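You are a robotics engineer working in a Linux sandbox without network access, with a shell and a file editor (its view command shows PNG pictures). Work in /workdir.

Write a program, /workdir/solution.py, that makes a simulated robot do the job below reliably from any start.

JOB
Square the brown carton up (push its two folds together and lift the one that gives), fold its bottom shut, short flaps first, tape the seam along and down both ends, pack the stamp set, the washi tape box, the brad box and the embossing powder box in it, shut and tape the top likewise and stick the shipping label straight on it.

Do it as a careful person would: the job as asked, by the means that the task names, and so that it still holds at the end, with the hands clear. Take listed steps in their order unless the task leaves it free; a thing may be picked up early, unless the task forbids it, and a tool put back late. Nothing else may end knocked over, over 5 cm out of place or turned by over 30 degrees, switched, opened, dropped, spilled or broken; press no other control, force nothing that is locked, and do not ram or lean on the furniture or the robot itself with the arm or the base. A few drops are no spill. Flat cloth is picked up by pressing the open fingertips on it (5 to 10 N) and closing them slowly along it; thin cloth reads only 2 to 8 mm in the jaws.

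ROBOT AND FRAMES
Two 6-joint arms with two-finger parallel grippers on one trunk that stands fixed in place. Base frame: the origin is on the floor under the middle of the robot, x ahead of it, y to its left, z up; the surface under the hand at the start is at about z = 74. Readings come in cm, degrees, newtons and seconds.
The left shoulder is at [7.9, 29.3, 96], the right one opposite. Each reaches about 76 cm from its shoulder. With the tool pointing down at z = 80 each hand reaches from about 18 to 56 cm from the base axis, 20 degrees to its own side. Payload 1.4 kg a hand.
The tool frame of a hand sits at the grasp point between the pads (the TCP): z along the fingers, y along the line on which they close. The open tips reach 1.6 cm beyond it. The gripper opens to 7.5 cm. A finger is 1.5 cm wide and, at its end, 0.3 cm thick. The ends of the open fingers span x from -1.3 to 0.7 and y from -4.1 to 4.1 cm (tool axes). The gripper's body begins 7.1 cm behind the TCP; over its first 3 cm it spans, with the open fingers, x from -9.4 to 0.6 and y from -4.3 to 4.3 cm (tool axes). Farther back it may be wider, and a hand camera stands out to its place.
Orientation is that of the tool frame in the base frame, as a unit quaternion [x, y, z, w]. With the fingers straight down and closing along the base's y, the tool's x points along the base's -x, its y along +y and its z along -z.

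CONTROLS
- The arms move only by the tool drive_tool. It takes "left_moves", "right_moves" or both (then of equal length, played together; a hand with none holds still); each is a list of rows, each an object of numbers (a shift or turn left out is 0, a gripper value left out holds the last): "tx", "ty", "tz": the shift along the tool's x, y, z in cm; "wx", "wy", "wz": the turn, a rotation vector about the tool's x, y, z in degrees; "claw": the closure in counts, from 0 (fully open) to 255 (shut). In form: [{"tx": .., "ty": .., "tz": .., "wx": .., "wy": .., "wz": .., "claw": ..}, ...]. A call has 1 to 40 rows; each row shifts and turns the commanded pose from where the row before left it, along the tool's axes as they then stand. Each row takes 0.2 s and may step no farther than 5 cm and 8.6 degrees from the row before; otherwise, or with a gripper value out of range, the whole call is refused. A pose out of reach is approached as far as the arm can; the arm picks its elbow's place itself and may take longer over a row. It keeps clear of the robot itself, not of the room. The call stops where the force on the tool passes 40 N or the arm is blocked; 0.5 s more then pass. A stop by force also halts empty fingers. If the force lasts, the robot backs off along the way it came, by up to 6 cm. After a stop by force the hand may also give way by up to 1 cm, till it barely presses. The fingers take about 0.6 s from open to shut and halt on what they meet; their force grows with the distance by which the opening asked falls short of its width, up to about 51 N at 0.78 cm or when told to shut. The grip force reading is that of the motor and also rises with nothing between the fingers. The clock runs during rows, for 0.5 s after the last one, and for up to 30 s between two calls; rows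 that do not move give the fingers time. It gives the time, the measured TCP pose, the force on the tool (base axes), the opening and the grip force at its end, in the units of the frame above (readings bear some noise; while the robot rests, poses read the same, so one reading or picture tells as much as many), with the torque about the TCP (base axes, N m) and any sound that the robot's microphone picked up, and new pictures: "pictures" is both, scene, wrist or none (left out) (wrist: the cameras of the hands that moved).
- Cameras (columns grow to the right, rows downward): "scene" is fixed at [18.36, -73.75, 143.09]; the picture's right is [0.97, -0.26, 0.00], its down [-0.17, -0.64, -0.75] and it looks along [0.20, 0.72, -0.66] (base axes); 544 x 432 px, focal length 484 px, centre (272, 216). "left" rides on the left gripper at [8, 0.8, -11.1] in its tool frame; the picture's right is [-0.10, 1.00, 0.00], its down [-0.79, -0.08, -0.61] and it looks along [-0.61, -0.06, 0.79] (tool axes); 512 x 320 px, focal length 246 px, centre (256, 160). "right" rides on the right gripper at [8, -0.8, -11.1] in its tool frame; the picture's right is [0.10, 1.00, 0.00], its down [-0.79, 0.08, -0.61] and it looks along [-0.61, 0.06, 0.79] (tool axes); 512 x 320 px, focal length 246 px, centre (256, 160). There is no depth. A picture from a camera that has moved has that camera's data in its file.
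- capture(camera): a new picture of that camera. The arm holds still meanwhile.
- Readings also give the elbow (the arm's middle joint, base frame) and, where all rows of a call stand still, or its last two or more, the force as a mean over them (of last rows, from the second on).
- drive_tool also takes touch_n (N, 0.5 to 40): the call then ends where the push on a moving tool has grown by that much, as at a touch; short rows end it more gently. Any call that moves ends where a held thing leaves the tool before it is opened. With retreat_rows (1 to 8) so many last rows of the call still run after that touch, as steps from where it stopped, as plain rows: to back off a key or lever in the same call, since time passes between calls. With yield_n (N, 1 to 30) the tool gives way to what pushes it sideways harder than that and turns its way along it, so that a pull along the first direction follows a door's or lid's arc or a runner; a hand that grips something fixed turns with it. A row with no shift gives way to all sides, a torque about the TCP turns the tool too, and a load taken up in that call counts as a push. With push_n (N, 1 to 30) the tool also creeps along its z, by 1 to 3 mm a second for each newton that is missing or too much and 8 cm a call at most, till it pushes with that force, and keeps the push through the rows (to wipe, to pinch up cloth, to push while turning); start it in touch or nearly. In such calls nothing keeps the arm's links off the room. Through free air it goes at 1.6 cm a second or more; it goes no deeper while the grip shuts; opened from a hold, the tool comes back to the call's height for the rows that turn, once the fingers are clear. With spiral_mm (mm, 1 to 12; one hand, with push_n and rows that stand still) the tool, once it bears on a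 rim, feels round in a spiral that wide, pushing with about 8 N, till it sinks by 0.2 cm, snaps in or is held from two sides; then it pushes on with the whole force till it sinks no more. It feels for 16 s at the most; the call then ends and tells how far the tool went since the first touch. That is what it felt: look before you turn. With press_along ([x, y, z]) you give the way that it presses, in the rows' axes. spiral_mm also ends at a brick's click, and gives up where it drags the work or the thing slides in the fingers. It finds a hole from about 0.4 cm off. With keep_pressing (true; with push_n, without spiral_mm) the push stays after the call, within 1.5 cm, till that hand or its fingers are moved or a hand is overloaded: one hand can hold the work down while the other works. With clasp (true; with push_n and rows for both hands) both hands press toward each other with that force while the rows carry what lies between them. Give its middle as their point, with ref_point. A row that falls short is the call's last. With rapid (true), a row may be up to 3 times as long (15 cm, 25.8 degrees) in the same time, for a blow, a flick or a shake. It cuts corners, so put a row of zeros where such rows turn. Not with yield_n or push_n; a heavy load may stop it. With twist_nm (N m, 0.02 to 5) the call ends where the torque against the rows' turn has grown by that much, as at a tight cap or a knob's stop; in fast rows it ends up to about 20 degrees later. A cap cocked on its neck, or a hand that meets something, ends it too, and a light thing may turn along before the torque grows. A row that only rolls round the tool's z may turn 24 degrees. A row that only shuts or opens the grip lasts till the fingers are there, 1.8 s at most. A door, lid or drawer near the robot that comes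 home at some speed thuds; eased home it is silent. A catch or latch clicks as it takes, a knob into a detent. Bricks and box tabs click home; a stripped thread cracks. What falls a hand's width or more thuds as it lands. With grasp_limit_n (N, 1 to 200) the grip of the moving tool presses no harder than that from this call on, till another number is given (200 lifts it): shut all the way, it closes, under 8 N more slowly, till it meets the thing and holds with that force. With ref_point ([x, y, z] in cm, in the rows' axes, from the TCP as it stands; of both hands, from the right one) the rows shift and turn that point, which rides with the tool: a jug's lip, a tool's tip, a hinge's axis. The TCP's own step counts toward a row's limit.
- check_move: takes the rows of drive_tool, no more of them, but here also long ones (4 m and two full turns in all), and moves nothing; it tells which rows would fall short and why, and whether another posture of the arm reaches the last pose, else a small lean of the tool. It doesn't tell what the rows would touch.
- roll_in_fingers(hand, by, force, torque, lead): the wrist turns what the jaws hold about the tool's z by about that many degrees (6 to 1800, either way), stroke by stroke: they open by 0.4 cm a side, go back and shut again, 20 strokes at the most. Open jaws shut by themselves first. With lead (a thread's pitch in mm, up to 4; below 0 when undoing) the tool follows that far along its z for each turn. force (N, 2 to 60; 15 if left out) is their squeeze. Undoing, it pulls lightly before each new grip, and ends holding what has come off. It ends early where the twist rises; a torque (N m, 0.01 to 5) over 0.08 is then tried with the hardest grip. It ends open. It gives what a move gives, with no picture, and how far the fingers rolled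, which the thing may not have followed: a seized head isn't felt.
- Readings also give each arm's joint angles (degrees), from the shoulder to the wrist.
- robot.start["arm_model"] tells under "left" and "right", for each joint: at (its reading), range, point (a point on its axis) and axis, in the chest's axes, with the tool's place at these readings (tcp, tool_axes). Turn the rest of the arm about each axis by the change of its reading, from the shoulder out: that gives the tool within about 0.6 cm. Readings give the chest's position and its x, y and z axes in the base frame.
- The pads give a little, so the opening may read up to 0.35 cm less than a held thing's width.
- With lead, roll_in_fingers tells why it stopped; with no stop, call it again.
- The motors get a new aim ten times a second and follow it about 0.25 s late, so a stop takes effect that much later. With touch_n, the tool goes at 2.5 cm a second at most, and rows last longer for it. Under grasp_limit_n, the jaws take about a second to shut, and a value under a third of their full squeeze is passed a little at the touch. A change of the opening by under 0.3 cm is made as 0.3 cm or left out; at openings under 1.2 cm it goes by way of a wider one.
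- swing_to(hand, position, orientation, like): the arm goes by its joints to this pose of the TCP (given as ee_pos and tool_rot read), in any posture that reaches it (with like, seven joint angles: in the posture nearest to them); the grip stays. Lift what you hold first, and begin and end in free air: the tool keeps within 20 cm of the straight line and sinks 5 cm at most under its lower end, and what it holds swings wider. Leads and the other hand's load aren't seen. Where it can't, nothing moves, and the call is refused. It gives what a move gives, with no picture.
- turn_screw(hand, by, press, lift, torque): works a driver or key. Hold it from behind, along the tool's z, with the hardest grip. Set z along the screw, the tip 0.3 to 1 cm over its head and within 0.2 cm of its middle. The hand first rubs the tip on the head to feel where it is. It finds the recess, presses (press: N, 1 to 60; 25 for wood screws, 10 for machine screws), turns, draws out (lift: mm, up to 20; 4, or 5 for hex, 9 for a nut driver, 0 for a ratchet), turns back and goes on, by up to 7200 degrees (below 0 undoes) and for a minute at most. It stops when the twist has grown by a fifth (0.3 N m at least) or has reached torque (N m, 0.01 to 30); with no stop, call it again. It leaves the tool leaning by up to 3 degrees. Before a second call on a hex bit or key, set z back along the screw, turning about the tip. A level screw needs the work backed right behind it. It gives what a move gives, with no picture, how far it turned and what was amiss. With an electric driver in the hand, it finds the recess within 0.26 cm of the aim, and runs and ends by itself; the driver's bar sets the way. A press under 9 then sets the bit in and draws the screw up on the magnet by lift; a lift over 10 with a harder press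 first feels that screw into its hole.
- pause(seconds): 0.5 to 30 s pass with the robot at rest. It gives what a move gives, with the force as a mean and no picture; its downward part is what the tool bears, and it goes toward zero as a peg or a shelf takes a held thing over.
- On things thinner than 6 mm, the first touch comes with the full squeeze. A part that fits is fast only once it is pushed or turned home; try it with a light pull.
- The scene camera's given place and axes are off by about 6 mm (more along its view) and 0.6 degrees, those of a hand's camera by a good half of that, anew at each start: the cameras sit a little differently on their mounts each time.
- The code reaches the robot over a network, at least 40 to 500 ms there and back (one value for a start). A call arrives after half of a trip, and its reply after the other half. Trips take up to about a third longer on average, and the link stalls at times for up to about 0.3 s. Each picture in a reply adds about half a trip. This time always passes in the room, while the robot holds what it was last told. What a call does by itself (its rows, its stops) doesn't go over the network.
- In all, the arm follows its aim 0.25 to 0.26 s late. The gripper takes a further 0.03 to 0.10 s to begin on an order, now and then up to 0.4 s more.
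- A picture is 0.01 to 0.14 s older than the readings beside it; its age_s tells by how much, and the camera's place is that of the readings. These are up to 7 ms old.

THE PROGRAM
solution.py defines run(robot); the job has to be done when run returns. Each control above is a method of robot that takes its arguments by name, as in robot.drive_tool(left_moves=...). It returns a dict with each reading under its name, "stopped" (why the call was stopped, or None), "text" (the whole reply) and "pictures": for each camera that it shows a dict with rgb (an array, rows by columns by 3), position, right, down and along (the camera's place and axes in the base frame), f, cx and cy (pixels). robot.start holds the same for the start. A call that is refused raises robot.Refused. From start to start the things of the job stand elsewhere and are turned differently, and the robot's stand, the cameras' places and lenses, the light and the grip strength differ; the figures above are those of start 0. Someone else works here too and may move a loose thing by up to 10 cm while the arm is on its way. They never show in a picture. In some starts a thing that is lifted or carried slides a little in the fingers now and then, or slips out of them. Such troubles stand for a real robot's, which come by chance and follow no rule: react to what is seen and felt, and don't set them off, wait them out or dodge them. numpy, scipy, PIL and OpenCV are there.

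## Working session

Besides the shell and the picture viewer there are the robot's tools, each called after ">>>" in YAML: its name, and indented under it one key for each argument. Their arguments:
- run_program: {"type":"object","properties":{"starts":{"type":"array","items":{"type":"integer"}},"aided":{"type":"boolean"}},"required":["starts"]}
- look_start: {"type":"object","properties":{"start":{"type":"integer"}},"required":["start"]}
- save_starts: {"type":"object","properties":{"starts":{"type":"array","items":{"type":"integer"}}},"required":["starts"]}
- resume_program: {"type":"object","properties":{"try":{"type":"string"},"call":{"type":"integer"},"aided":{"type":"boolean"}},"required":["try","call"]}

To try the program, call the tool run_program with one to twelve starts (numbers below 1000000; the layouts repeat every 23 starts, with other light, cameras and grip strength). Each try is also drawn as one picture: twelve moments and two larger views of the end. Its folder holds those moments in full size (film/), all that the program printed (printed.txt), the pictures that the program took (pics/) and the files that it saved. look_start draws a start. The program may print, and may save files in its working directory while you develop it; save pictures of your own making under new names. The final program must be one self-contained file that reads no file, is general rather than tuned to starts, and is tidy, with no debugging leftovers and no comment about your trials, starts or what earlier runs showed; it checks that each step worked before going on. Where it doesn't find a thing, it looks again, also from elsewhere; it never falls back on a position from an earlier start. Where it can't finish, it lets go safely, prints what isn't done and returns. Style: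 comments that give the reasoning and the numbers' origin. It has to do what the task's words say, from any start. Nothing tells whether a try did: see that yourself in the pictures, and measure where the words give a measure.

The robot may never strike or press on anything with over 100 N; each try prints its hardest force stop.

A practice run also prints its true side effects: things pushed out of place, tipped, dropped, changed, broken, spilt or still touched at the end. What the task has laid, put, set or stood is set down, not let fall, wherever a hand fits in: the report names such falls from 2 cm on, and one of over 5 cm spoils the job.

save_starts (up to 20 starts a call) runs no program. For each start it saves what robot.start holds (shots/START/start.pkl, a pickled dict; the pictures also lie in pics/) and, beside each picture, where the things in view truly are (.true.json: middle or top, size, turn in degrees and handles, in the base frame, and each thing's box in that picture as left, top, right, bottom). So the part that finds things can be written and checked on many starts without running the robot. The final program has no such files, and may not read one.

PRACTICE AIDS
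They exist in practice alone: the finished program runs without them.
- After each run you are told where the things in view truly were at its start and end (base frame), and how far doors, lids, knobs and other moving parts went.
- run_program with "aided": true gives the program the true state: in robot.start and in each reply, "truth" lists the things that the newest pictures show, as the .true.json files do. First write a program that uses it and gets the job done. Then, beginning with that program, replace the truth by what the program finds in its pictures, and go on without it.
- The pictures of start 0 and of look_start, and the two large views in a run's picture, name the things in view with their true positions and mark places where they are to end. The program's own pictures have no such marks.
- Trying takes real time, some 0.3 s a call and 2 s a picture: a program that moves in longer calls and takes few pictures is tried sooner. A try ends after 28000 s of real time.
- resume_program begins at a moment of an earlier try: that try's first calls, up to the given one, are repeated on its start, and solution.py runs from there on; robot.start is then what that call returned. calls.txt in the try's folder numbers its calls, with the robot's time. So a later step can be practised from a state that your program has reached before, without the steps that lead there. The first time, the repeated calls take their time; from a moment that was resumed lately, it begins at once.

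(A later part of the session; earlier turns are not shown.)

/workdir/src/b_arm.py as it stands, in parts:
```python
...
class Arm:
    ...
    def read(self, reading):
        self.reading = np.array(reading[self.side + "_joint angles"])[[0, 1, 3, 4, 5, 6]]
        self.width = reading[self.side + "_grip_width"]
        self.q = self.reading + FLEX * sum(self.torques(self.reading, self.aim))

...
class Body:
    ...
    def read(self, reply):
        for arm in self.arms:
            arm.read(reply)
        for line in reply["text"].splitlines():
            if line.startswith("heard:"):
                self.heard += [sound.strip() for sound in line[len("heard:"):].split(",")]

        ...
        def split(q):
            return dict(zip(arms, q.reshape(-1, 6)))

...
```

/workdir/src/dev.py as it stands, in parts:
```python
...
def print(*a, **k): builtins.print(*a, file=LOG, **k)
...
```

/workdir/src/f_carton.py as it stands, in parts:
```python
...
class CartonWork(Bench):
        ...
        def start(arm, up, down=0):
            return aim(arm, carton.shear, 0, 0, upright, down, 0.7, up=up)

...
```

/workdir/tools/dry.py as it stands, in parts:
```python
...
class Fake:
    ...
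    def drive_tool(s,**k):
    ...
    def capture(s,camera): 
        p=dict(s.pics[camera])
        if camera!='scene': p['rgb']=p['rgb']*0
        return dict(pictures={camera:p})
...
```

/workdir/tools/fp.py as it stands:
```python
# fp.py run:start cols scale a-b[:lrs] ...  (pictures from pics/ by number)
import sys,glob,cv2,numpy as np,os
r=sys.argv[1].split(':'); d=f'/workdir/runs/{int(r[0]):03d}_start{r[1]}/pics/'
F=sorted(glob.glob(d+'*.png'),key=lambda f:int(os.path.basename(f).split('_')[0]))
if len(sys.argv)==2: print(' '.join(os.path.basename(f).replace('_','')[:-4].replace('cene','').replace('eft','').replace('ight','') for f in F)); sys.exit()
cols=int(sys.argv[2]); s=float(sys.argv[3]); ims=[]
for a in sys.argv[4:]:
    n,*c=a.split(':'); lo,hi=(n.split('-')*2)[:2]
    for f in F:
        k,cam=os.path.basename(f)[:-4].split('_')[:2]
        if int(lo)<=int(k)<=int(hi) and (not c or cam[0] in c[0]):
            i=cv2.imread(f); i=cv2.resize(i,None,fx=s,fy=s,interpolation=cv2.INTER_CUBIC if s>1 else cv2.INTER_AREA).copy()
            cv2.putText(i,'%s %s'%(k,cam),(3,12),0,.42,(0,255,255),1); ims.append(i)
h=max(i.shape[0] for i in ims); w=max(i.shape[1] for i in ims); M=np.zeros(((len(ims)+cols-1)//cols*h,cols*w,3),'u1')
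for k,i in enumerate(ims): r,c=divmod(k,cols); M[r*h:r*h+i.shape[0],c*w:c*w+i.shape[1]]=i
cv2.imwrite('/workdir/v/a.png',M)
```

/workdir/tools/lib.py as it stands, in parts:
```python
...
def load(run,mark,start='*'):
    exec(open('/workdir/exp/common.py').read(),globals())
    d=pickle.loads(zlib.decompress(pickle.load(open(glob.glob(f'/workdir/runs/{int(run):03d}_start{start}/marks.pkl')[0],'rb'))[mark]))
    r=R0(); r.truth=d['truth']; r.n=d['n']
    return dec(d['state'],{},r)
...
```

>>> resume_program:
  try: "135_start68"
  call: 561
  aided: true

```text
start 68: the program ran to its end; ended at 1187 s after 3 calls; force stops 0; side effects: none; picture: runs/136_start68/film.png
truly, at the start (base frame, cm): stamp set middle [40.0, 11.8, 75.5], turned 0.0 degrees; brown carton inside top [43.3, -5.8, 81.3], turned -90.0 degrees; washi tape box middle [35.9, 20.0, 75.9], turned -108.0 degrees; brad box middle [67.2, 3.9, 75.2], turned 111.0 degrees; embossing powder box middle [55.2, 14.2, 75.7], turned -73.0 degrees; shipping label middle [66.0, 16.2, 81.5], turned -90.0 degrees; brown carton front bottom flap middle [39.1, -5.8, 74.2], turned to 0.0 degrees (shut 90.0, open 0.0); brown carton left bottom flap middle [39.5, -2.7, 74.8], turned to 0.0 degrees (shut 90.0, open 0.0); brown carton back bottom flap middle [39.1, -19.7, 75.1], turned to 0.0 degrees (shut 90.0, open 0.0); brown carton left wall middle [47.5, -2.7, 74.8], turned to 2.0 degrees (shut 90.0, open 0.0); brown carton back wall middle [47.5, -19.7, 75.1], turned to 178.0 degrees (shut 90.0, open 0.0); brown carton right wall middle [47.5, -22.8, 74.4], turned to 2.0 degrees (shut 90.0, open 0.0); brown carton left top flap middle [55.5, -2.7, 74.8], turned to 0.0 degrees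 (shut 90.0, open 0.0); brown carton front top flap middle [55.9, -5.8, 74.2], turned to 0.0 degrees (shut 90.0, open 0.0); brown carton back top flap middle [55.9, -19.7, 75.1], turned to 0.0 degrees (shut 90.0, open 0.0); red tape gun middle [52.4, -41.9, 76.9], turned 10.0 degrees
truly, at the end (base frame, cm): brown carton middle [49.5, -13.8, 79.0], turned -98.0 degrees; stamp set middle [35.7, 8.9, 75.5], turned -30.0 degrees; washi tape box middle [36.2, 19.0, 75.9], turned -119.0 degrees; brad box middle [67.2, 3.9, 75.2], turned 111.0 degrees; embossing powder box middle [55.2, 14.2, 75.7], turned -73.0 degrees; shipping label middle [66.0, 16.2, 81.5], turned -90.0 degrees; brown carton left wall middle [43.7, -3.1, 79.0], turned to 87.2 degrees (shut 90.0, open 0.0); brown carton left top flap middle [43.8, -1.7, 86.7], turned to -24.1 degrees (shut 90.0, open 0.0); brown carton left bottom flap middle [43.4, -6.7, 74.7], turned to 92.9 degrees (shut 90.0, open 0.0); brown carton back wall middle [35.2, -12.6, 79.0], turned to 92.8 degrees (shut 90.0, open 0.0); brown carton back top flap middle [35.3, -12.6, 87.4], turned to 1.1 degrees (shut 90.0, open 0.0); brown carton back bottom flap middle [38.7, -13.1, 74.2], turned to 90.3 degrees (shut 90.0, open 0.0); brown carton front top flap middle [49.5, -13.8, 87.4], turned to 0.2 degrees (shut 90.0, open 0.0); brown carton right wall middle [41.0, -23.3, 79.0], turned to 87.2 degrees (shut 90.0, open 0.0); brown carton right top flap middle [40.9, -24.7, 86.7], turned to -22.8 degrees (shut 90.0, open 0.0); label feeder middle [68.6, 16.3, 77.7], turned -90.0 degrees
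truly, parts that move: brown carton front bottom flap turns from 90 (shut) to 0 (open) degrees: 0 at the start, -1.3 to 90.5 on the way, 90.3 at the end; brown carton left bottom flap turns from 90 (shut) to 0 (open) degrees: 0 at the start, 0 to 157.2 on the way, 92.9 at the end; brown carton back bottom flap turns from 90 (shut) to 0 (open) degrees: 0 at the start, -1.7 to 90.6 on the way, 90.3 at the end; brown carton left wall turns from 90 (shut) to 0 (open) degrees: 2 at the start, 2 to 135 on the way, 87.2 at the end; brown carton back wall turns from 90 (shut) to 0 (open) degrees: 178 at the start, 45 to 178 on the way, 92.8 at the end; brown carton right wall turns from 90 (shut) to 0 (open) degrees: 2 at the start, 2 to 135 on the way, 87.2 at the end; brown carton left top flap turns from 90 (shut) to 0 (open) degrees: 0 at the start, -51.8 to 0 on the way, -24.1 at the end; brown carton front top flap turns from 90 (shut) to 0 (open) degrees: 0 at the start, -1.6 to 1.7 on the way, 0.2 at the end
{'stopped': None, 'right_ee_pos': [33.58, 9.01, 80.07], 'right_tool_rot': [0.964, -0.248, 0.079, 0.051], 'right_contact_force': [0.3, 1.5, -1.9], 'right_wrist_torque': [0.03, -0.01, 0.07], 'right_grip_width': 7.29, 'right_finger_force': 0.0, 'right_joint angles': [63.4, 58.8, 0.0, 60.2, 64.7, 100.0, -87.4], 'right_elbow': [16.99, -7.97, 109.72], "right joints allow a turn about the tool's z of": [110.0, -30.0]}
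[('stamp set', [35.7, 8.9, 75.5], -30.0, 0), ('washi tape box', [36.2, 19.0, 75.9], -119.0, 0), ('brad box', [67.2, 3.9, 75.2], 111.0, 0), ('embossing powder box', [55.2, 14.2, 75.7], -73.0, 0), ('shipping label', [66.0, 16.2, 81.5], -90.0, 0), ('brown carton left top flap', [43.8, -1.7, 86.7], None, None), ('label feeder', [68.6, 16.3, 77.7], -90.0, 0)]
```

```bash
cd /workdir && cat > solution.py <<'E'
def run(robot):
    def show(r): print([r[k] for k in ('right_ee_pos','right_contact_force','right_wrist_torque','right_joint angles','stopped')],[l[:200] for l in r['text'].split('\n') if 'short' in l or 'clear' in l])
    for c in ('scene','right'): robot.capture(camera=c)
    for k in range(4):
        show(robot.drive_tool(right_moves=[dict(tz=1)],pictures='both'))
    robot.capture(camera='left')
E
sed -n '/    def settle/,/^    def [a-z_]*(.*/p' src/b_arm.py | head -30
```

```text
    def settle(self, *arms, within=0.2):
        """Work off what friction has left between the aims and the readings, in free air."""
        for _ in range(3):
            poses = {}
            for arm in arms:
                if norm(arm.point() - arm.aim.p) > within:
                    q = arm.joints(arm.aim)[0]
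                    miss, before = q - arm.q, forward(arm.sign, arm.sent)
                    back = (miss * arm.lead < 0) & (np.abs(miss) > 0.2)
                    arm.lead = np.clip(np.where(back, np.sign(miss) * FRICTION, arm.lead + miss), -2.5, 2.5)
                    arm.sent = arm.command(q, arm.aim) + arm.lead
                    poses[arm] = [before, forward(arm.sign, arm.sent)]
            if not poses:
                return
            self.play(poses)
```

>>> resume_program:
  try: "135_start68"
  call: 561

```text
start 68: the program ran to its end; ended at 1191 s after 7 calls; force stops 0; side effects: none; picture: runs/137_start68/film.png
truly, at the start (base frame, cm): stamp set middle [40.0, 11.8, 75.5], turned 0.0 degrees; brown carton inside top [43.3, -5.8, 81.3], turned -90.0 degrees; washi tape box middle [35.9, 20.0, 75.9], turned -108.0 degrees; brad box middle [67.2, 3.9, 75.2], turned 111.0 degrees; embossing powder box middle [55.2, 14.2, 75.7], turned -73.0 degrees; shipping label middle [66.0, 16.2, 81.5], turned -90.0 degrees; brown carton front bottom flap middle [39.1, -5.8, 74.2], turned to 0.0 degrees (shut 90.0, open 0.0); brown carton left bottom flap middle [39.5, -2.7, 74.8], turned to 0.0 degrees (shut 90.0, open 0.0); brown carton back bottom flap middle [39.1, -19.7, 75.1], turned to 0.0 degrees (shut 90.0, open 0.0); brown carton left wall middle [47.5, -2.7, 74.8], turned to 2.0 degrees (shut 90.0, open 0.0); brown carton back wall middle [47.5, -19.7, 75.1], turned to 178.0 degrees (shut 90.0, open 0.0); brown carton right wall middle [47.5, -22.8, 74.4], turned to 2.0 degrees (shut 90.0, open 0.0); brown carton left top flap middle [55.5, -2.7, 74.8], turned to 0.0 degrees (shut 90.0, open 0.0); brown carton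 front top flap middle [55.9, -5.8, 74.2], turned to 0.0 degrees (shut 90.0, open 0.0); brown carton back top flap middle [55.9, -19.7, 75.1], turned to 0.0 degrees (shut 90.0, open 0.0); red tape gun middle [52.4, -41.9, 76.9], turned 10.0 degrees
truly, at the end (base frame, cm): brown carton middle [49.5, -13.8, 79.0], turned -98.0 degrees; stamp set middle [35.7, 8.9, 75.5], turned -30.0 degrees; washi tape box middle [36.2, 19.0, 75.9], turned -119.0 degrees; brad box middle [67.2, 3.9, 75.2], turned 111.0 degrees; embossing powder box middle [55.2, 14.2, 75.7], turned -73.0 degrees; shipping label middle [66.0, 16.2, 81.5], turned -90.0 degrees; brown carton left wall middle [43.7, -3.1, 79.0], turned to 87.2 degrees (shut 90.0, open 0.0); brown carton left top flap middle [43.8, -1.7, 86.7], turned to -24.1 degrees (shut 90.0, open 0.0); brown carton left bottom flap middle [43.4, -6.7, 74.7], turned to 92.9 degrees (shut 90.0, open 0.0); brown carton back wall middle [35.2, -12.6, 79.0], turned to 92.8 degrees (shut 90.0, open 0.0); brown carton back bottom flap middle [38.7, -13.1, 74.2], turned to 90.3 degrees (shut 90.0, open 0.0); brown carton back top flap middle [35.3, -12.6, 87.4], turned to 1.1 degrees (shut 90.0, open 0.0); brown carton front top flap middle [49.5, -13.8, 87.4], turned to 0.2 degrees (shut 90.0, open 0.0); brown carton right wall middle [41.0, -23.3, 79.0], turned to 87.2 degrees (shut 90.0, open 0.0); label feeder middle [68.6, 16.3, 77.7], turned -90.0 degrees; brown carton right top flap middle [40.9, -24.7, 86.7], turned to -22.8 degrees (shut 90.0, open 0.0)
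truly, parts that move: brown carton front bottom flap turns from 90 (shut) to 0 (open) degrees: 0 at the start, 0 to 0 on the way, 0 at the end; brown carton left bottom flap turns from 90 (shut) to 0 (open) degrees: 0 at the start, 0 to 92.9 on the way, 92.9 at the end; brown carton back bottom flap turns from 90 (shut) to 0 (open) degrees: 0 at the start, 0 to 90.3 on the way, 90.3 at the end; brown carton left wall turns from 90 (shut) to 0 (open) degrees: 2 at the start, 2 to 87.2 on the way, 87.2 at the end; brown carton back wall turns from 90 (shut) to 0 (open) degrees: 178 at the start, 92.8 to 178 on the way, 92.8 at the end; brown carton right wall turns from 90 (shut) to 0 (open) degrees: 2 at the start, 2 to 87.2 on the way, 87.2 at the end; brown carton left top flap turns from 90 (shut) to 0 (open) degrees: 0 at the start, -24.1 to 0 on the way, -24.1 at the end; brown carton front top flap turns from 90 (shut) to 0 (open) degrees: 0 at the start, 0 to 0.2 on the way, 0.2 at the end
[[33.92, 9.31, 79.99], [1.2, 1.1, -0.1], [-0.04, 0.01, -0.03], [63.2, 58.9, 0.0, 60.3, 63.4, 100.1, -87.5], None] []
[[34.03, 9.34, 79.46], [0.5, 1.7, 1.8], [-0.04, 0.03, -0.04], [63.1, 58.9, 0.0, 61.4, 61.8, 100.1, -87.5], None] []
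[[34.21, 9.6, 78.97], [-0.1, 0.4, 1.2], [-0.04, 0.03, -0.04], [63.1, 59.5, 0.0, 61.5, 60.4, 100.1, -87.4], None] []
[[34.38, 9.36, 77.88], [-1.4, -2.3, 0.7], [0.01, 0.03, -0.02], [62.8, 60.4, 0.0, 62.3, 58.9, 100.1, -87.6], None] []
```

```bash
cd /workdir && sed -n 1,262p src/b_arm.py; grep -n "LIMITS\|RANGE" src/a_kin.py
```

```text
# ---------------------------------------------------------------------- arms

TIP = V(-0.3, 0, 1.6)  # the middle of the shut fingertips, in tool axes
STIFFNESS = V(80, 80, 80, 10, 10, 10)  # N m per radian: joint deflection against the force read
FLEX = V(0, 0.08, 0.05, 0.75, 1, 1)  # degrees per N m that the readings miss: pictures against readings
FRICTION = V(0.22, 0.55, 0.5, 0.4, 0.5, 0.4)  # degrees by which each joint rests short of its aim
MOST_AHEAD = 10.2  # cm; a tool that stands about 12 cm off its command counts as blocked
FROM_ABOVE = V(0, 0, 1.8)  # a loaded arm that has last sunk by this is borne by its friction too, and sags 3 cm less
FULL_GRIP = 200  # the grasp limit that lifts the limit
# The finger's outline as the hand cameras show it: z, the x of its slanted edge, its thickness.
FINGER = ((1.6, -1.3, 0.3), (0, -1.9, 0.5), (-1.5, -3.0, 0.9), (-3, -4.5, 1.5), (-4.3, -6.7, 2.1),
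          (-5.3, -9.4, 2.3), (-6.7, -9.4, 2.3))


# The robot's own stand: its platform, its post and the two arm bases.
STAND = [Box((-4, 0, 80), np.eye(3), (40, 88, 12)), Box((-3, 0, 125), np.eye(3), (14, 14, 80)),
         Box((6, 30, 91), np.eye(3), (13, 12, 12)), Box((6, -30, 91), np.eye(3), (13, 12, 12))]


@functools.lru_cache(maxsize=None)
def hand_shape(width):
    """The hand as balls (x, y, z, radius) in tool axes: fingers, rail, motor, camera."""
    balls = []
    for z, back, thick in FINGER:
        for x in np.linspace(0.6, back, 2 + int(-back / 1.6)):
            balls += [(x, s * (width / 2 + y), z, 0) for s in (1, -1) for y in (0, thick)]
    balls += [(x, y, -8, 0.9) for x in (-8.5, -6.5, -4.4, -2.3, -0.3) for y in (-3.4, -1.2, 1.2, 3.4)]
    balls += [(-TIP_OFF, 0, z, 3.1) for z in (-10.5, -13, -15.5, -18)]
    balls += [(x, 0, -11.7, 0.9) for x in (0.5, 2.5, 4.5, 6.5)] + [(8.8, 0, -11.9, 2.2)]
    return np.array(balls)


NOTHING = np.zeros((0, 4))
TIP_BALLS = 28  # the first so many of them are the last 3 cm of the fingers


def clearance(balls, boxes):
    if not len(boxes):
        return 99.0
    R, centre, size = (np.array([getattr(box, k) for box in boxes]) for k in ("R", "centre", "size"))
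    d = np.abs((balls[:, :3] - centre[:, None]) @ R) - size[:, None] / 2
    outside = np.maximum(d, 0)
    deepest = np.maximum(np.maximum(d[..., 0], d[..., 1]), d[..., 2])
    return (np.sqrt(np.einsum("ijk,ijk->ij", outside, outside)) + np.minimum(deepest, 0) - balls[:, 3]).min()


def separation(a, b):
    return (cdist(a[:, :3], b[:, :3]) - a[:, 3:] - b[:, 3]).min()


class Aim:
    """What a hand is to do: bring its point `at` to p, with axes R, and exert `push` there."""

    def __init__(self, p, R, at=TIP, push=O):
        self.p, self.R, self.at, self.push = np.asarray(p, float), R, at, push

    def pose(self):
        return self.p - self.R @ self.at, self.R

    def moved(self, shift=O, push=O):
        return Aim(self.p + shift, self.R, self.at, push)

    def toward(self, other, share):
        p = self.p + self.R @ (other.at - self.at)
        R = self.R @ turn(share * rotvec(self.R.T @ other.R))
        return Aim(p + share * (other.p - p), R, other.at, self.push + share * (other.push - self.push))


class Arm:
    """One arm: its calibration, its readings, and the command that it holds."""

    def __init__(self, side, reading):
        self.side, self.sign = side, 1 if side == "left" else -1
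        self.error = np.zeros(18)  # joint zeros, base turn and shift, camera turn and shift
        self.load = None  # (weight, centre of mass in tool axes) of what it carries
        self.cargo = NOTHING  # the same thing as balls in tool axes
        self.release = None  # the opening that frees a thing in the jaws which is still on the table
        self.aim, self.adrift = Aim(O, DOWN), False
        self.read(reading)
        self.rest()

    def read(self, reading):
        self.reading = np.array(reading[self.side + "_joint angles"])[[0, 1, 3, 4, 5, 6]]
        self.width = reading[self.side + "_grip_width"]
        self.q = self.reading + FLEX * sum(self.torques(self.reading, self.aim))

    def rest(self):
        """After a stop the robot takes the hand's place as its command, and a loaded hand then sinks below that."""
        self.aim = Aim(*self.pose(), at=O)
        self.sent, self.lead = self.command(self.q, self.aim), np.zeros(6)

    def torques(self, q, aim):
        """The joint torques from the arm's own weight, and from the load and the aim's push."""
        points, axes, p, R = chain(self.sign, q + self.error[:6])

        def torque(place, force):
            return np.cross(axes, (place - points) / 100) @ force

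        links = torque((points[2] + 2.5 * points[3]) / 3.5, -14 * Z) * (np.arange(6) < 3)
        outside = torque(p + R @ aim.at, -aim.push)
        if self.load:
            outside += torque(p + R @ self.load[1], -self.load[0] * Z)
        return links + torque(p + R @ V(-3.5, 0, -12), -8 * Z), outside

    def command(self, q, aim):
        """The motors bear the arm's own weight, but yield to anything more."""
        own, outside = self.torques(q, aim)
        ahead = -FLEX * (own + outside) - np.degrees(outside / STIFFNESS)
        if aim.push.any():
            ahead *= min(1, MOST_AHEAD / norm(forward(self.sign, q + ahead)[0] - forward(self.sign, q)[0]))
        return q + ahead

    def to_world(self, p, R=None, error=None):
        error = self.error if error is None else error
        B, s = turn(error[6:9]), shoulder(self.sign)
        p = s + (p - s) @ B.T + error[9:12]
        return p if R is None else (p, B @ R)

    def pose(self, q=None, error=None):
        """Where the tool truly is at these joint readings."""
        error = self.error if error is None else error
        return self.to_world(*forward(self.sign, (self.q if q is None else q) + error[:6]), error)

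    def point(self):
        """Where the aim's point has got to."""
        p, R = self.pose()
        return p + R @ self.aim.at

    def joints(self, aim):
        """The joint angles at which the tool is at the aim, and how many cm of reach are left."""
        B, s = turn(self.error[6:9]), shoulder(self.sign)
        p, R = aim.pose()
        q, spare = inverse(self.sign, s + B.T @ (p - s - self.error[9:12]), B.T @ R)
        return q - self.error[:6], spare

    def margin(self, aim):
        """Degrees left to the nearest joint limit; a cm of reach counts as 8 of them.

        A posture also has little margin where a push of F newtons bends it by 2.9 sqrt(F) cm, which counts as blocked.
        """
        q, spare = self.joints(aim)
        both = np.array([q, self.command(q, aim) if self.load or aim.push.any() else q])
        margin = min((both - Q_LOW).min(), (Q_HIGH - both).min(), 8 * (spare - 0.4), 2 * (both[:, 2].min() - 25))
        if 5 < norm(aim.push) < 12:
            bend = norm(forward(self.sign, both[1])[0] - forward(self.sign, q)[0])
            margin = min(margin, max(2.5, 8 * (2.9 * math.sqrt(norm(aim.push)) - bend)))
        return margin

    def push(self):
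        """The force that the aim's point exerts, from how far the joints are held off their command."""
        points, axes, p, R = chain(self.sign, self.q + self.error[:6])
        torque = np.radians(self.sent - self.lead - self.reading) * STIFFNESS + self.torques(self.q, self.aim.moved())[1]
        weight = 1 / (FRICTION * STIFFNESS)
        J = np.cross(axes, (p + R @ self.aim.at - points) / 100)
        return np.linalg.lstsq(J * weight[:, None], torque * weight, rcond=None)[0]

    def balls(self, q=None, width=None, true=True, cargo=None):
        """The hand, its cargo and the links as balls, where they truly are or where they are read."""
        q = (self.q if q is None else q) + true * self.error[:6]
        points, axes, p, R = chain(self.sign, q)
        hand = np.vstack([hand_shape(round(self.width if width is None else width, 1)),
                          self.cargo if cargo is None else cargo])
        # The forearm runs above the elbow's axis; the sizes are those that check_move keeps clear.
        share, along = np.linspace(0, 1, 7)[:, None], Rz(-self.sign * q[0]) @ Ry(q[1] + q[2] - 90)
        elbow = points[2] + FORE_UP * along[:, 2]
        links = np.vstack([elbow + 3 * along[:, 0], points[1] + share[3:] * (points[2] - points[1]),
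                           elbow + share * (points[3] - elbow), (points[3] + points[4]) / 2,
                           points[4] + np.outer((5, 7.5), self.sign * axes[4])])
        centres = np.vstack([p + hand[:, :3] @ R.T, links])
        return np.c_[self.to_world(centres) if true else centres, np.r_[hand[:, 3], 8.3, [4.1] * 11, [3.7] * 3]]


class Body:
    """Both arms, moved through drive_tool."""

    ROW = (4.0, 7.2)  # cm and degrees a row in free air, inside drive_tool's limits

    def __init__(self, robot):
        self.robot, self.heard = robot, []
        self.left, self.right = self.arms = [Arm(side, robot.start) for side in SIDES]

    def other(self, arm):
        return self.right if arm is self.left else self.left

    def read(self, reply):
        for arm in self.arms:
            arm.read(reply)
        for line in reply["text"].splitlines():
            if line.startswith("heard:"):
                self.heard += [sound.strip() for sound in line[len("heard:"):].split(",")]

    def pause(self, seconds):
        self.read(self.robot.pause(seconds=seconds))

    def send(self, commands, claws=None, **options):
        """Play lists of joint commands, leading each joint by its friction."""
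        poses = {}
        for arm, qs in commands.items():
            poses[arm] = [forward(arm.sign, arm.sent)]
            for q in np.clip(qs, Q_LOW + 1, Q_HIGH - 1):
                arm.lead = np.clip(arm.lead + q - (arm.sent - arm.lead), -FRICTION, FRICTION)
                arm.sent = q + arm.lead
                poses[arm].append(forward(arm.sign, arm.sent))
        self.play(poses, claws, **options)

    def play(self, poses, claws=None, **options):
        rows = {arm: [] for arm in poses}
        for k in range(1, len(next(iter(poses.values())))):
            steps = {arm: (P[k - 1][1].T @ (P[k][0] - P[k - 1][0]), rotvec(P[k - 1][1].T @ P[k][1]))
                     for arm, P in poses.items()}
            n = max(math.ceil(max(norm(t) / 4.95, norm(w) / 8.55, 0.5)) for t, w in steps.values())
            for arm, (t, w) in steps.items():
                for i in range(n):
                    step = [*turn(-w * i / n) @ t / n, *w / n]
                    rows[arm].append(dict(zip(("tx", "ty", "tz", "wx", "wy", "wz"), map(float, step))))
        for arm, width in (claws or {}).items():
            rows[arm][0]["claw"] = round(255 * (1 - min(max(width, 0), 7.5) / 7.5))
        for k in range(0, len(next(iter(rows.values()))), 40):
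            reply = self.robot.drive_tool(**{a.side + "_moves": r[k:k + 40] for a, r in rows.items()}, **options)
            self.read(reply)
            short = re.search(r"row (\d+):[^)]*short by", reply["text"])
            if reply["stopped"] or short and len(rows[arm]) > 1:  # a lone row only grips or trims
                for arm in rows:
                    arm.rest()
                    arm.adrift = True
                    if not reply["stopped"]:  # only a stop resets the command; else it stays about at that row
                        p, R = poses[arm][0]
                        for row in rows[arm][:k + int(short[1])]:
                            step = V(*row.values())
                            p, R = p + R @ step[:3], R @ turn(step[3:6])
                        arm.sent = inverse(arm.sign, p, R)[0]
                raise Stopped(reply["stopped"] or "a pose is out of reach")

    def realign(self, arm):
        """Rows count from the command, so once that is in doubt it is given anew as a whole pose."""
        p, R = forward(arm.sign, arm.sent)
        with contextlib.suppress(self.robot.Refused):
            self.read(self.robot.swing_to(hand=arm.side, position=p.tolist(),
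                                          orientation=Rotation.from_matrix(R).as_quat().tolist()))
            arm.adrift = False

    def move(self, paths, step=2.0, swing=6.0, claws=None, **options):
        """Straight from aim to aim, at so many cm and degrees a row; paths maps arms to aims."""
        paths = {arm: p if isinstance(p, list) else [p] for arm, p in paths.items()}
        commands = {arm: [] for arm in paths}
        for k in range(len(next(iter(paths.values())))):
            n = 1
            for arm, path in paths.items():
                a, b = arm.aim.toward(path[k], 0), path[k]
                n = max(n, norm(b.p - a.p) / step, norm(rotvec(a.R.T @ b.R)) / swing, norm(b.push - a.push) / 1.5)
            n = math.ceil(n)
            for arm, path in paths.items():
                aims = [arm.aim.toward(path[k], (i + 1) / n) for i in range(n)]
                commands[arm] += [arm.command(arm.joints(a)[0], a) for a in aims]
                arm.aim = path[k]
        self.send(commands, claws, **options)

    def room(self, qs, boxes, widths=None):
        """The least gap between the arms in qs, at those readings, and the boxes, the stand and each other.

        The robot guards itself by its readings, while real contact goes by the true places: both count.
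        """
```

```bash
cd /workdir && grep -n "Q_LOW\|Q_HIGH" src/a_kin.py; python - <<'E'
import pickle
s=pickle.load(open('shots/0/start.pkl','rb'))
m=s['arm_model']['right']
print([j['range'] for j in m['joints']] if 'joints' in m else m)
E
cat runs/137_start68/printed.txt; python tools/fp.py 137:68; python tools/fp.py 137:68 3 1 0-3 6-7
```

```text
132:Q_LOW, Q_HIGH = V(-148, -88, 2, -88, 2, -118), V(173, 118, 175, 88, 178, 118)
{'at': [29.31, 12.96, 0.0, 95.71, 71.27, 89.64, 29.32], 'range': [[-148.0, 173.0], [-88.0, 118.0], [0.0, 0.0], [2.0, 175.0], [-88.0, 88.0], [2.0, 178.0], [-118.0, 118.0]], 'point': [[6.0, -30.0, -4.09], [7.74, -29.02, 0.0], [7.74, -29.02, 0.0], [12.91, -26.12, 25.73], [34.82, -13.82, 23.57], [38.27, -11.88, 16.17], [34.82, -13.79, 12.64]], 'axis': [[0.0, 0.0, 1.0], [-0.4896, 0.872, 0.0], [0.0, 0.0, 0.0], [-0.4896, 0.872, 0.0], [-0.4896, 0.872, 0.0], [-0.872, -0.4896, -0.0011], [-0.0021, 0.006, -1.0]], 'slides': [False, False, False, False, False, False, False], 'tcp': [30.39, -13.71, -0.45], 'tool_axes': [[-1.0, 0.0001, 0.0021], [0.0001, 1.0, 0.006], [-0.0021, 0.006, -1.0]]}
[[33.92, 9.31, 79.99], [1.2, 1.1, -0.1], [-0.04, 0.01, -0.03], [63.2, 58.9, 0.0, 60.3, 63.4, 100.1, -87.5], None] []
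[[34.03, 9.34, 79.46], [0.5, 1.7, 1.8], [-0.04, 0.03, -0.04], [63.1, 58.9, 0.0, 61.4, 61.8, 100.1, -87.5], None] []
[[34.21, 9.6, 78.97], [-0.1, 0.4, 1.2], [-0.04, 0.03, -0.04], [63.1, 59.5, 0.0, 61.5, 60.4, 100.1, -87.4], None] []
[[34.38, 9.36, 77.88], [-1.4, -2.3, 0.7], [0.01, 0.03, -0.02], [62.8, 60.4, 0.0, 62.3, 58.9, 100.1, -87.6], None] []
617s 618r 619r 619s 620r 620s 621r 621s 622s 622r 623lTraceback (most recent call last):
  File "/workdir/tools/fp.py", line 14, in <module>
    h=max(i.shape[0] for i in ims); w=max(i.shape[1] for i in ims); M=np.zeros(((len(ims)+cols-1)//cols*h,cols*w,3),'u1')
ValueError: max() iterable argument is empty
```

View /workdir/v/a.png

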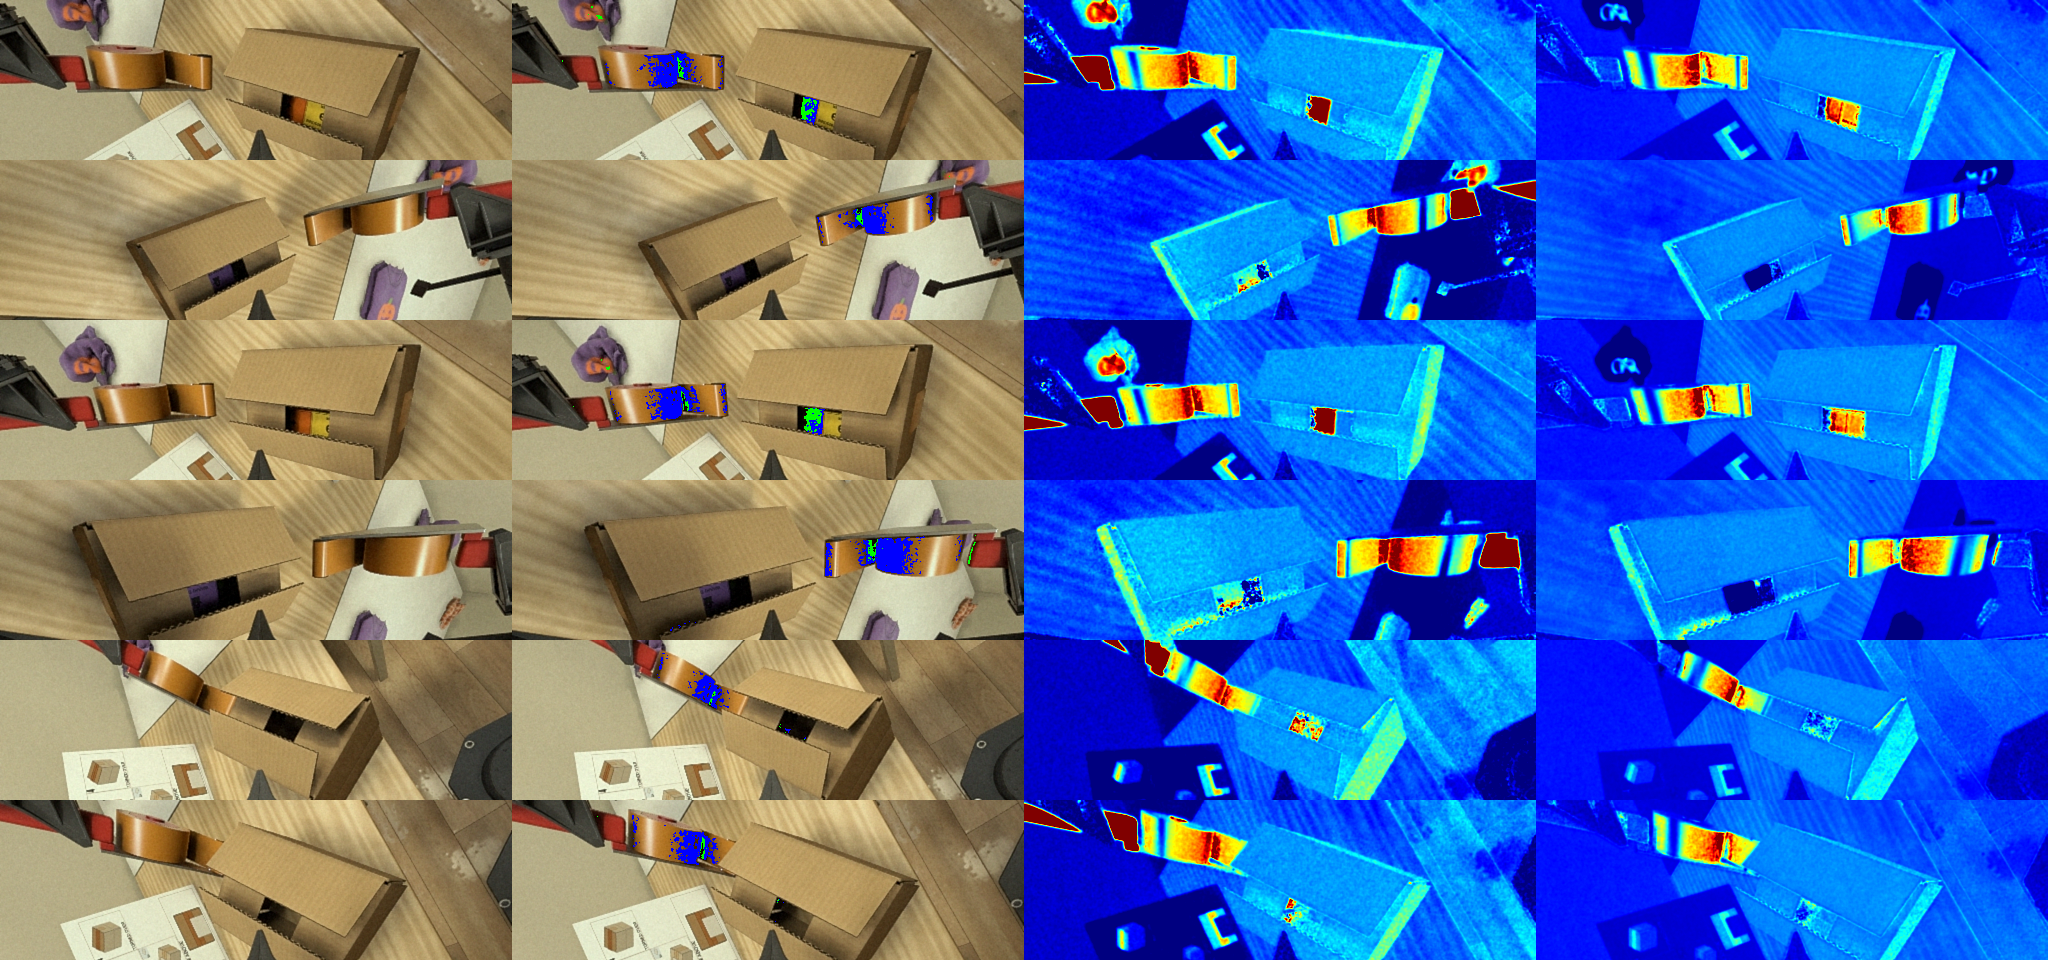

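```bash
cd /workdir && python tools/fp.py 137:68 3 1 618 620:r 622:r && python - <<'E'
import cv2,numpy as np
a=cv2.imread('/workdir/v/a.png'); b=cv2.imread('/workdir/runs/137_start68/pics/623_left.png'); c=cv2.imread('/workdir/runs/137_start68/pics/622_scene.png')
cv2.imwrite('/workdir/v/a.png',np.vstack([a,np.hstack([b,c[50:370,:512],np.zeros_like(b)])]))
E
cat runs/137_start68/pics/622_right.json
```

```text
{"position": [40.12, 7.3, 90.23], "right": [-0.4082, -0.9121, 0.0386], "down": [-0.8011, 0.3781, 0.4639], "along": [-0.4378, 0.1584, -0.885], "f": 246.0, "cx": 256.0, "cy": 160.0, "age_s": 0.045}
```

View /workdir/v/a.png

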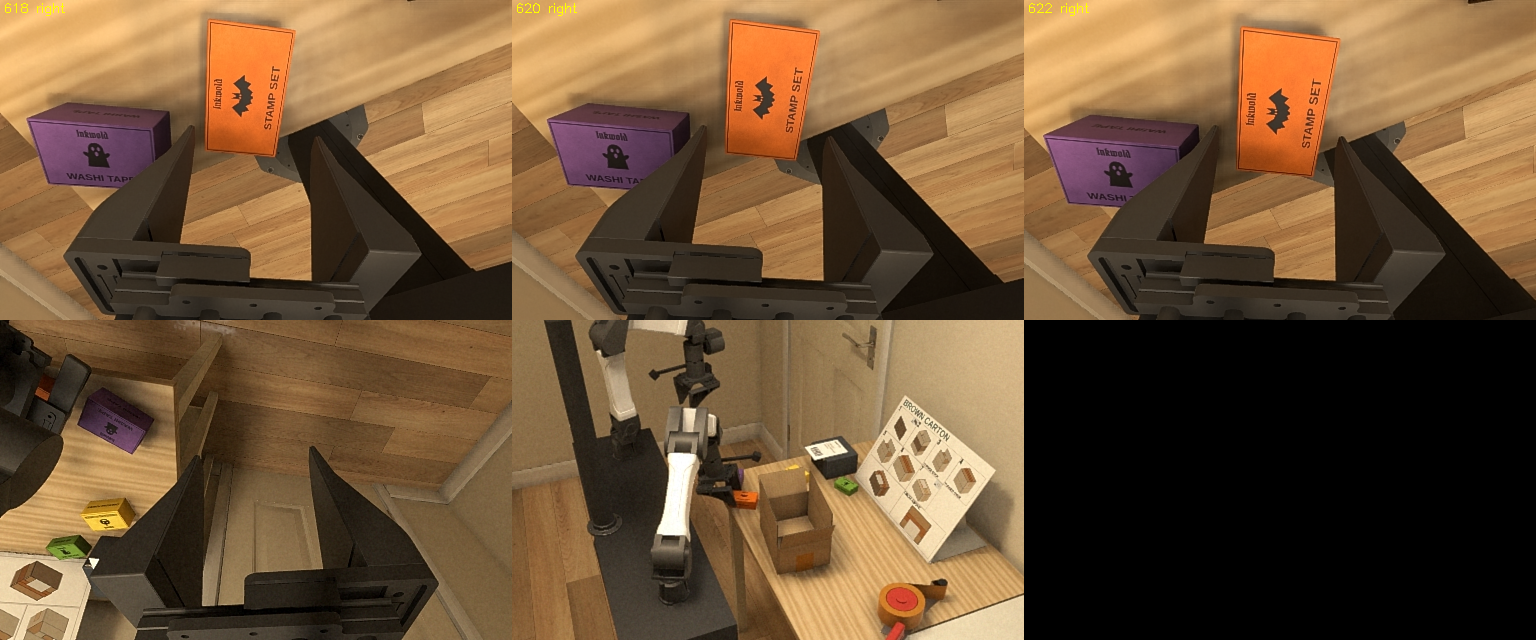

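```bash
cd /workdir && python - <<'E'
import glob,re,numpy as np
Z=[]
for f in sorted(glob.glob('runs/1[23][019]_start*/log.txt')):
    L=open(f).read().split('\n'); r=[]
    for i,l in enumerate(L):
        m=re.match(r'#\d+ reach (\S+) \[(.*)\]',l)
        if m:
            v=list(map(float,m[2].split())); r.append(v[2])
            if float(m[1])==0: Z.append(v[2])
            if v[2]>1.25 or float(m[1])!=0: print(f[5:16],l, '|',L[i+1][:60])
print(len(Z),np.quantile(Z,[0,.1,.5,.9,.97,.99,1]))
E
grep -h " gun " runs/1[23][019]_start*/log.txt | awk '{print $4}' | sort -n | head -20 | tr '\n' ' '; grep -h "seize" runs/1[23][019]_start*/log.txt | awk '{gsub(/[][]/,""); if ($NF>0.5||$NF<-0.5) print}' | head -20
```

```text
131_start59 #465 reach 0 [0.2 0.2 2.2]  | #470 reach 0.9 [0.3 0.3 2.2] 
131_start59 #470 reach 0.9 [0.3 0.3 2.2]  | #472 reach -0.9 [0.3 0.3 2.1] 
131_start59 #472 reach -0.9 [0.3 0.3 2.1]  | #477 seize stamp 0 [-0.1 -0.4 2.0] 
139 [0.2 0.5 0.8 1.  1.1 1.2 2.2]
tape 0.62 0.77 1.0 1.1 1.3 1.3 1.4 1.4 1.4 1.4 1.4 1.5 1.5 1.5 1.5 1.5 1.5 1.5 1.6 #608 seize embos 4.3 0.4 0.5 0.7 
#449 seize washi 4.5 -0.3 -0.3 -0.6 
#679 seize embos 4.3 0.4 0.3 0.8 
#705 seize embos 4.3 0.5 0.3 0.8 
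    self.seize(arm, thing, lambda place: self.box_aim(thing, *thing.on_table(place), way), 6.8, thing.solids011, SQUEEZE)
  File "solution.py", line 1303, in seize
#428 seize stamp 0 0.5 0.4 2.0 
#474 seize stamp 0.06 0.6 0.4 2.0 
#522 seize stamp 0 0.9 0.3 2.0 
#572 seize stamp 4.8 0.4 0.6 0.6 
#624 seize washi 4.5 0.9 1.1 1.7 
#711 seize brad  4.3 0.7 0.8 0.6 
#548 seize washi 4.5 -0.1 -0.1 -0.7 
#571 seize brad  4.1 0.3 0.5 0.7 
#477 seize stamp 0 -0.1 -0.4 2.0 
```

```bash
cd /workdir && grep -l "^#474 seize stamp" runs/*/log.txt; cat > solution.py <<'E'
def run(robot):
    def show(r): print([r[k] for k in ('right_ee_pos','right_contact_force','right_wrist_torque','right_joint angles','right_grip_width','stopped')],[l[:200] for l in r['text'].split('\n') if 'short' in l or 'clear' in l])
    show(robot.drive_tool(right_moves=[dict(tz=1)]*4))
    for k in range(4):
        show(robot.drive_tool(right_moves=[dict(tz=0.5)],pictures='wrist'))
    show(robot.drive_tool(right_moves=[dict(claw=255)],grasp_limit_n=30,pictures='wrist'))
E
```

```text
runs/129_start24/log.txt
runs/129_start45/log.txt
```

>>> resume_program:
  try: "135_start68"
  call: 561

```text
start 68: the program ran to its end; ended at 1194 s after 6 calls; force stops 0; side effects: order stamps is still touched; picture: runs/138_start68/film.png
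truly, at the start (base frame, cm): stamp set middle [40.0, 11.8, 75.5], turned 0.0 degrees; brown carton inside top [43.3, -5.8, 81.3], turned -90.0 degrees; washi tape box middle [35.9, 20.0, 75.9], turned -108.0 degrees; brad box middle [67.2, 3.9, 75.2], turned 111.0 degrees; embossing powder box middle [55.2, 14.2, 75.7], turned -73.0 degrees; shipping label middle [66.0, 16.2, 81.5], turned -90.0 degrees; brown carton front bottom flap middle [39.1, -5.8, 74.2], turned to 0.0 degrees (shut 90.0, open 0.0); brown carton left bottom flap middle [39.5, -2.7, 74.8], turned to 0.0 degrees (shut 90.0, open 0.0); brown carton back bottom flap middle [39.1, -19.7, 75.1], turned to 0.0 degrees (shut 90.0, open 0.0); brown carton left wall middle [47.5, -2.7, 74.8], turned to 2.0 degrees (shut 90.0, open 0.0); brown carton back wall middle [47.5, -19.7, 75.1], turned to 178.0 degrees (shut 90.0, open 0.0); brown carton right wall middle [47.5, -22.8, 74.4], turned to 2.0 degrees (shut 90.0, open 0.0); brown carton left top flap middle [55.5, -2.7, 74.8], turned to 0.0 degrees (shut 90.0, open 0.0); brown carton front top flap middle [55.9, -5.8, 74.2], turned to 0.0 degrees (shut 90.0, open 0.0); brown carton back top flap middle [55.9, -19.7, 75.1], turned to 0.0 degrees (shut 90.0, open 0.0); red tape gun middle [52.4, -41.9, 76.9], turned 10.0 degrees
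truly, at the end (base frame, cm): brown carton middle [49.5, -13.8, 79.0], turned -98.0 degrees; stamp set middle [35.7, 8.8, 75.5], turned -29.0 degrees; washi tape box middle [36.2, 19.0, 75.9], turned -119.0 degrees; brad box middle [67.2, 3.9, 75.2], turned 111.0 degrees; embossing powder box middle [55.2, 14.2, 75.7], turned -73.0 degrees; shipping label middle [66.0, 16.2, 81.5], turned -90.0 degrees; brown carton left wall middle [43.7, -3.1, 79.0], turned to 87.2 degrees (shut 90.0, open 0.0); brown carton left top flap middle [43.8, -1.7, 86.7], turned to -24.1 degrees (shut 90.0, open 0.0); brown carton left bottom flap middle [43.4, -6.7, 74.7], turned to 92.9 degrees (shut 90.0, open 0.0); brown carton back wall middle [35.2, -12.6, 79.0], turned to 92.8 degrees (shut 90.0, open 0.0); brown carton back bottom flap middle [38.7, -13.1, 74.2], turned to 90.3 degrees (shut 90.0, open 0.0); brown carton back top flap middle [35.3, -12.6, 87.4], turned to 1.1 degrees (shut 90.0, open 0.0); brown carton front top flap middle [49.5, -13.8, 87.4], turned to 0.2 degrees (shut 90.0, open 0.0); brown carton right wall middle [41.0, -23.3, 79.0], turned to 87.2 degrees (shut 90.0, open 0.0); label feeder middle [68.6, 16.3, 77.7], turned -90.0 degrees; brown carton right top flap middle [40.9, -24.7, 86.7], turned to -22.8 degrees (shut 90.0, open 0.0)
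truly, parts that move: brown carton front bottom flap turns from 90 (shut) to 0 (open) degrees: 0 at the start, 0 to 0 on the way, 0 at the end; brown carton left bottom flap turns from 90 (shut) to 0 (open) degrees: 0 at the start, 0 to 92.9 on the way, 92.9 at the end; brown carton back bottom flap turns from 90 (shut) to 0 (open) degrees: 0 at the start, 0 to 90.3 on the way, 90.3 at the end; brown carton left wall turns from 90 (shut) to 0 (open) degrees: 2 at the start, 2 to 87.2 on the way, 87.2 at the end; brown carton back wall turns from 90 (shut) to 0 (open) degrees: 178 at the start, 92.8 to 178 on the way, 92.8 at the end; brown carton right wall turns from 90 (shut) to 0 (open) degrees: 2 at the start, 2 to 87.2 on the way, 87.2 at the end; brown carton left top flap turns from 90 (shut) to 0 (open) degrees: 0 at the start, -24.1 to 0 on the way, -24.1 at the end; brown carton front top flap turns from 90 (shut) to 0 (open) degrees: 0 at the start, 0 to 0.2 on the way, 0.2 at the end
[[34.39, 9.27, 77.94], [0.3, 2.7, 1.1], [0.02, -0.02, -0.02], [62.7, 59.8, 0.0, 63.3, 58.2, 100.0, -87.7], 7.29, None] []
[[34.55, 9.26, 77.62], [0.4, 1.8, 0.0], [0.01, 0.06, 0.0], [62.6, 60.1, 0.0, 63.5, 57.5, 100.0, -87.8], 7.29, None] []
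[[34.52, 9.18, 76.87], [-1.0, -0.5, 0.7], [-0.05, 0.01, 0.0], [62.5, 61.0, 0.0, 63.5, 57.0, 100.0, -87.9], 7.29, None] []
[[34.68, 9.19, 76.54], [-0.8, -2.7, 1.5], [-0.02, 0.0, -0.03], [62.4, 61.3, 0.0, 63.7, 56.2, 100.0, -88.0], 7.29, None] []
[[34.73, 9.25, 76.17], [-2.5, -1.4, 5.2], [-0.09, 0.13, -0.08], [62.3, 61.6, 0.0, 63.9, 55.4, 100.0, -88.1], 7.29, None] []
[[34.7, 9.1, 76.17], [0.3, 2.4, 3.7], [-0.06, 0.07, -0.02], [62.3, 61.6, 0.0, 64.0, 55.7, 100.1, -88.1], 4.76, None] []
```

```bash
cd /workdir && grep -B6 -A1 "seize stamp 0" runs/129_start24/log.txt runs/129_start45/log.txt | cut -c1-170 | head -50; grep -B7 "Trying again: missed" runs/131_start*/log.txt | cut -c1-150 | head -40
```

```text
runs/129_start45/log.txt-#393 flaps [0.0 -24.0 0.0 -21.0] true(42.7,-13.3,79.0,-4.5) s88 b:93/96/90/90 t:-23/-20/0/1
runs/129_start45/log.txt-   real 56 s cpu 10 MARK spread 393 t 839.8
runs/129_start45/log.txt-#397 relay stamp [40.1 12.0 0.6] 73 8 (left ((-30 0 0) 3.1) ([36.1 8.5 -30.0] 0)) 3.4 
runs/129_start45/log.txt-#400 confirm stamp [-0.2 -0.2 -0.1] 0.99 
runs/129_start45/log.txt-#404 seize stamp 4.8 [0.1 -0.1 0.0] 
runs/129_start45/log.txt-#419 confirm stamp [-0.2 -0.1 -0.2] 0.94 
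runs/129_start45/log.txt:#428 seize stamp 0 [0.5 0.4 2.0] 
runs/129_start45/log.txt-Trying again: missed the stamp set
runs/129_start45/log.txt-#438 watch C(42.7,-13.3,-3.7 s90) 0.43 [0.0 -24.0 0.0 -21.0] true(42.7,-13.3,79.0,-4.5) s88 b:93/96/90/90 t:-23/-20/0/1
runs/129_start45/log.txt-#438 followed stamp [38.4 10.8 -37.6] 
runs/129_start45/log.txt-#442 relay stamp [38.7 10.9 -34.9] 72 8 (left ((-30 0 0) 4.0) ([36.1 8.5 -30.0] 0)) 3.4 
runs/129_start45/log.txt-#445 confirm stamp [-0.1 -0.1 0.2] 0.99 
runs/129_start45/log.txt-#450 seize stamp 4.8 [0.3 -0.1 0.1] 
runs/129_start45/log.txt-#465 confirm stamp [-0.1 -0.1 -0.5] 0.95 
runs/129_start45/log.txt:#474 seize stamp 0.06 [0.6 0.4 2.0] 
runs/129_start45/log.txt-Trying again: missed the stamp set
--
runs/129_start45/log.txt-#484 followed stamp [37.9 10.8 -34.6] 
runs/129_start45/log.txt-#484 followed washi [35.9 20.2 -109.2] 
runs/129_start45/log.txt-#488 relay stamp [38.0 11.1 -36.1] 72 8 (left ((-30 0 0) 3.9) ([36.1 8.5 -30.0] 0)) 3.4 
runs/129_start45/log.txt-#491 confirm stamp [-0.0 -0.2 0.5] 0.98 
runs/129_start45/log.txt-#498 seize stamp 4.8 [-0.1 0.1 -0.0] 
runs/129_start45/log.txt-#513 confirm stamp [-0.2 -0.0 0.5] 0.93 
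runs/129_start45/log.txt:#522 seize stamp 0 [0.9 0.3 2.0] 
runs/129_start45/log.txt-Trying again: missed the stamp set
runs/131_start59/log.txt-#443 reach 0 [-0.2 0.1 0.6] 
runs/131_start59/log.txt-#447 seize stamp 4.8 [-0.0 -0.1 0.0] 
runs/131_start59/log.txt-#461 confirm stamp [0.1 -0.1 0.4] 0.99 
runs/131_start59/log.txt-#465 reach 0 [0.2 0.2 2.2] 
runs/131_start59/log.txt-#470 reach 0.9 [0.3 0.3 2.2] 
runs/131_start59/log.txt-#472 reach -0.9 [0.3 0.3 2.1] 
runs/131_start59/log.txt-#477 seize stamp 0 [-0.1 -0.4 2.0] 
runs/131_start59/log.txt:Trying again: missed the stamp set
--
runs/131_start60/log.txt-#446 watch C(40.4,-28.1,14.2 s90) 0.49 [0.0 -26.0 0.0 -26.0] true(40.2,-27.6,79.0,13.9) s89 b:94/96/90/90 t:-24/-24/-0/1
runs/131_start60/log.txt-#446 flaps [0.0 -27.0 0.0 -24.0] true(40.2,-27.6,79.0,13.9) s89 b:94/96/90/90 t:-24/-24/-0/1
runs/131_start60/log.txt-   real 112 s cpu 19 MARK spread 446 t 895.4
runs/131_start60/log.txt-#450 relay stamp [35.2 -3.4 1.1] 40 8 (left ((-15 0 208) 2.0) ([33.7 -4.0 -30.0] 0)) 3.0 
runs/131_start60/log.txt-#453 confirm stamp [-0.1 0.0 -0.2] 0.99 
runs/131_start60/log.txt-#455 reach 0 [-0.1 -0.0 0.6] 
runs/131_start60/log.txt-#457 seize stamp 0 [-0.2 -0.0 -0.4] 
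runs/131_start60/log.txt:Trying again: missed the stamp set
```

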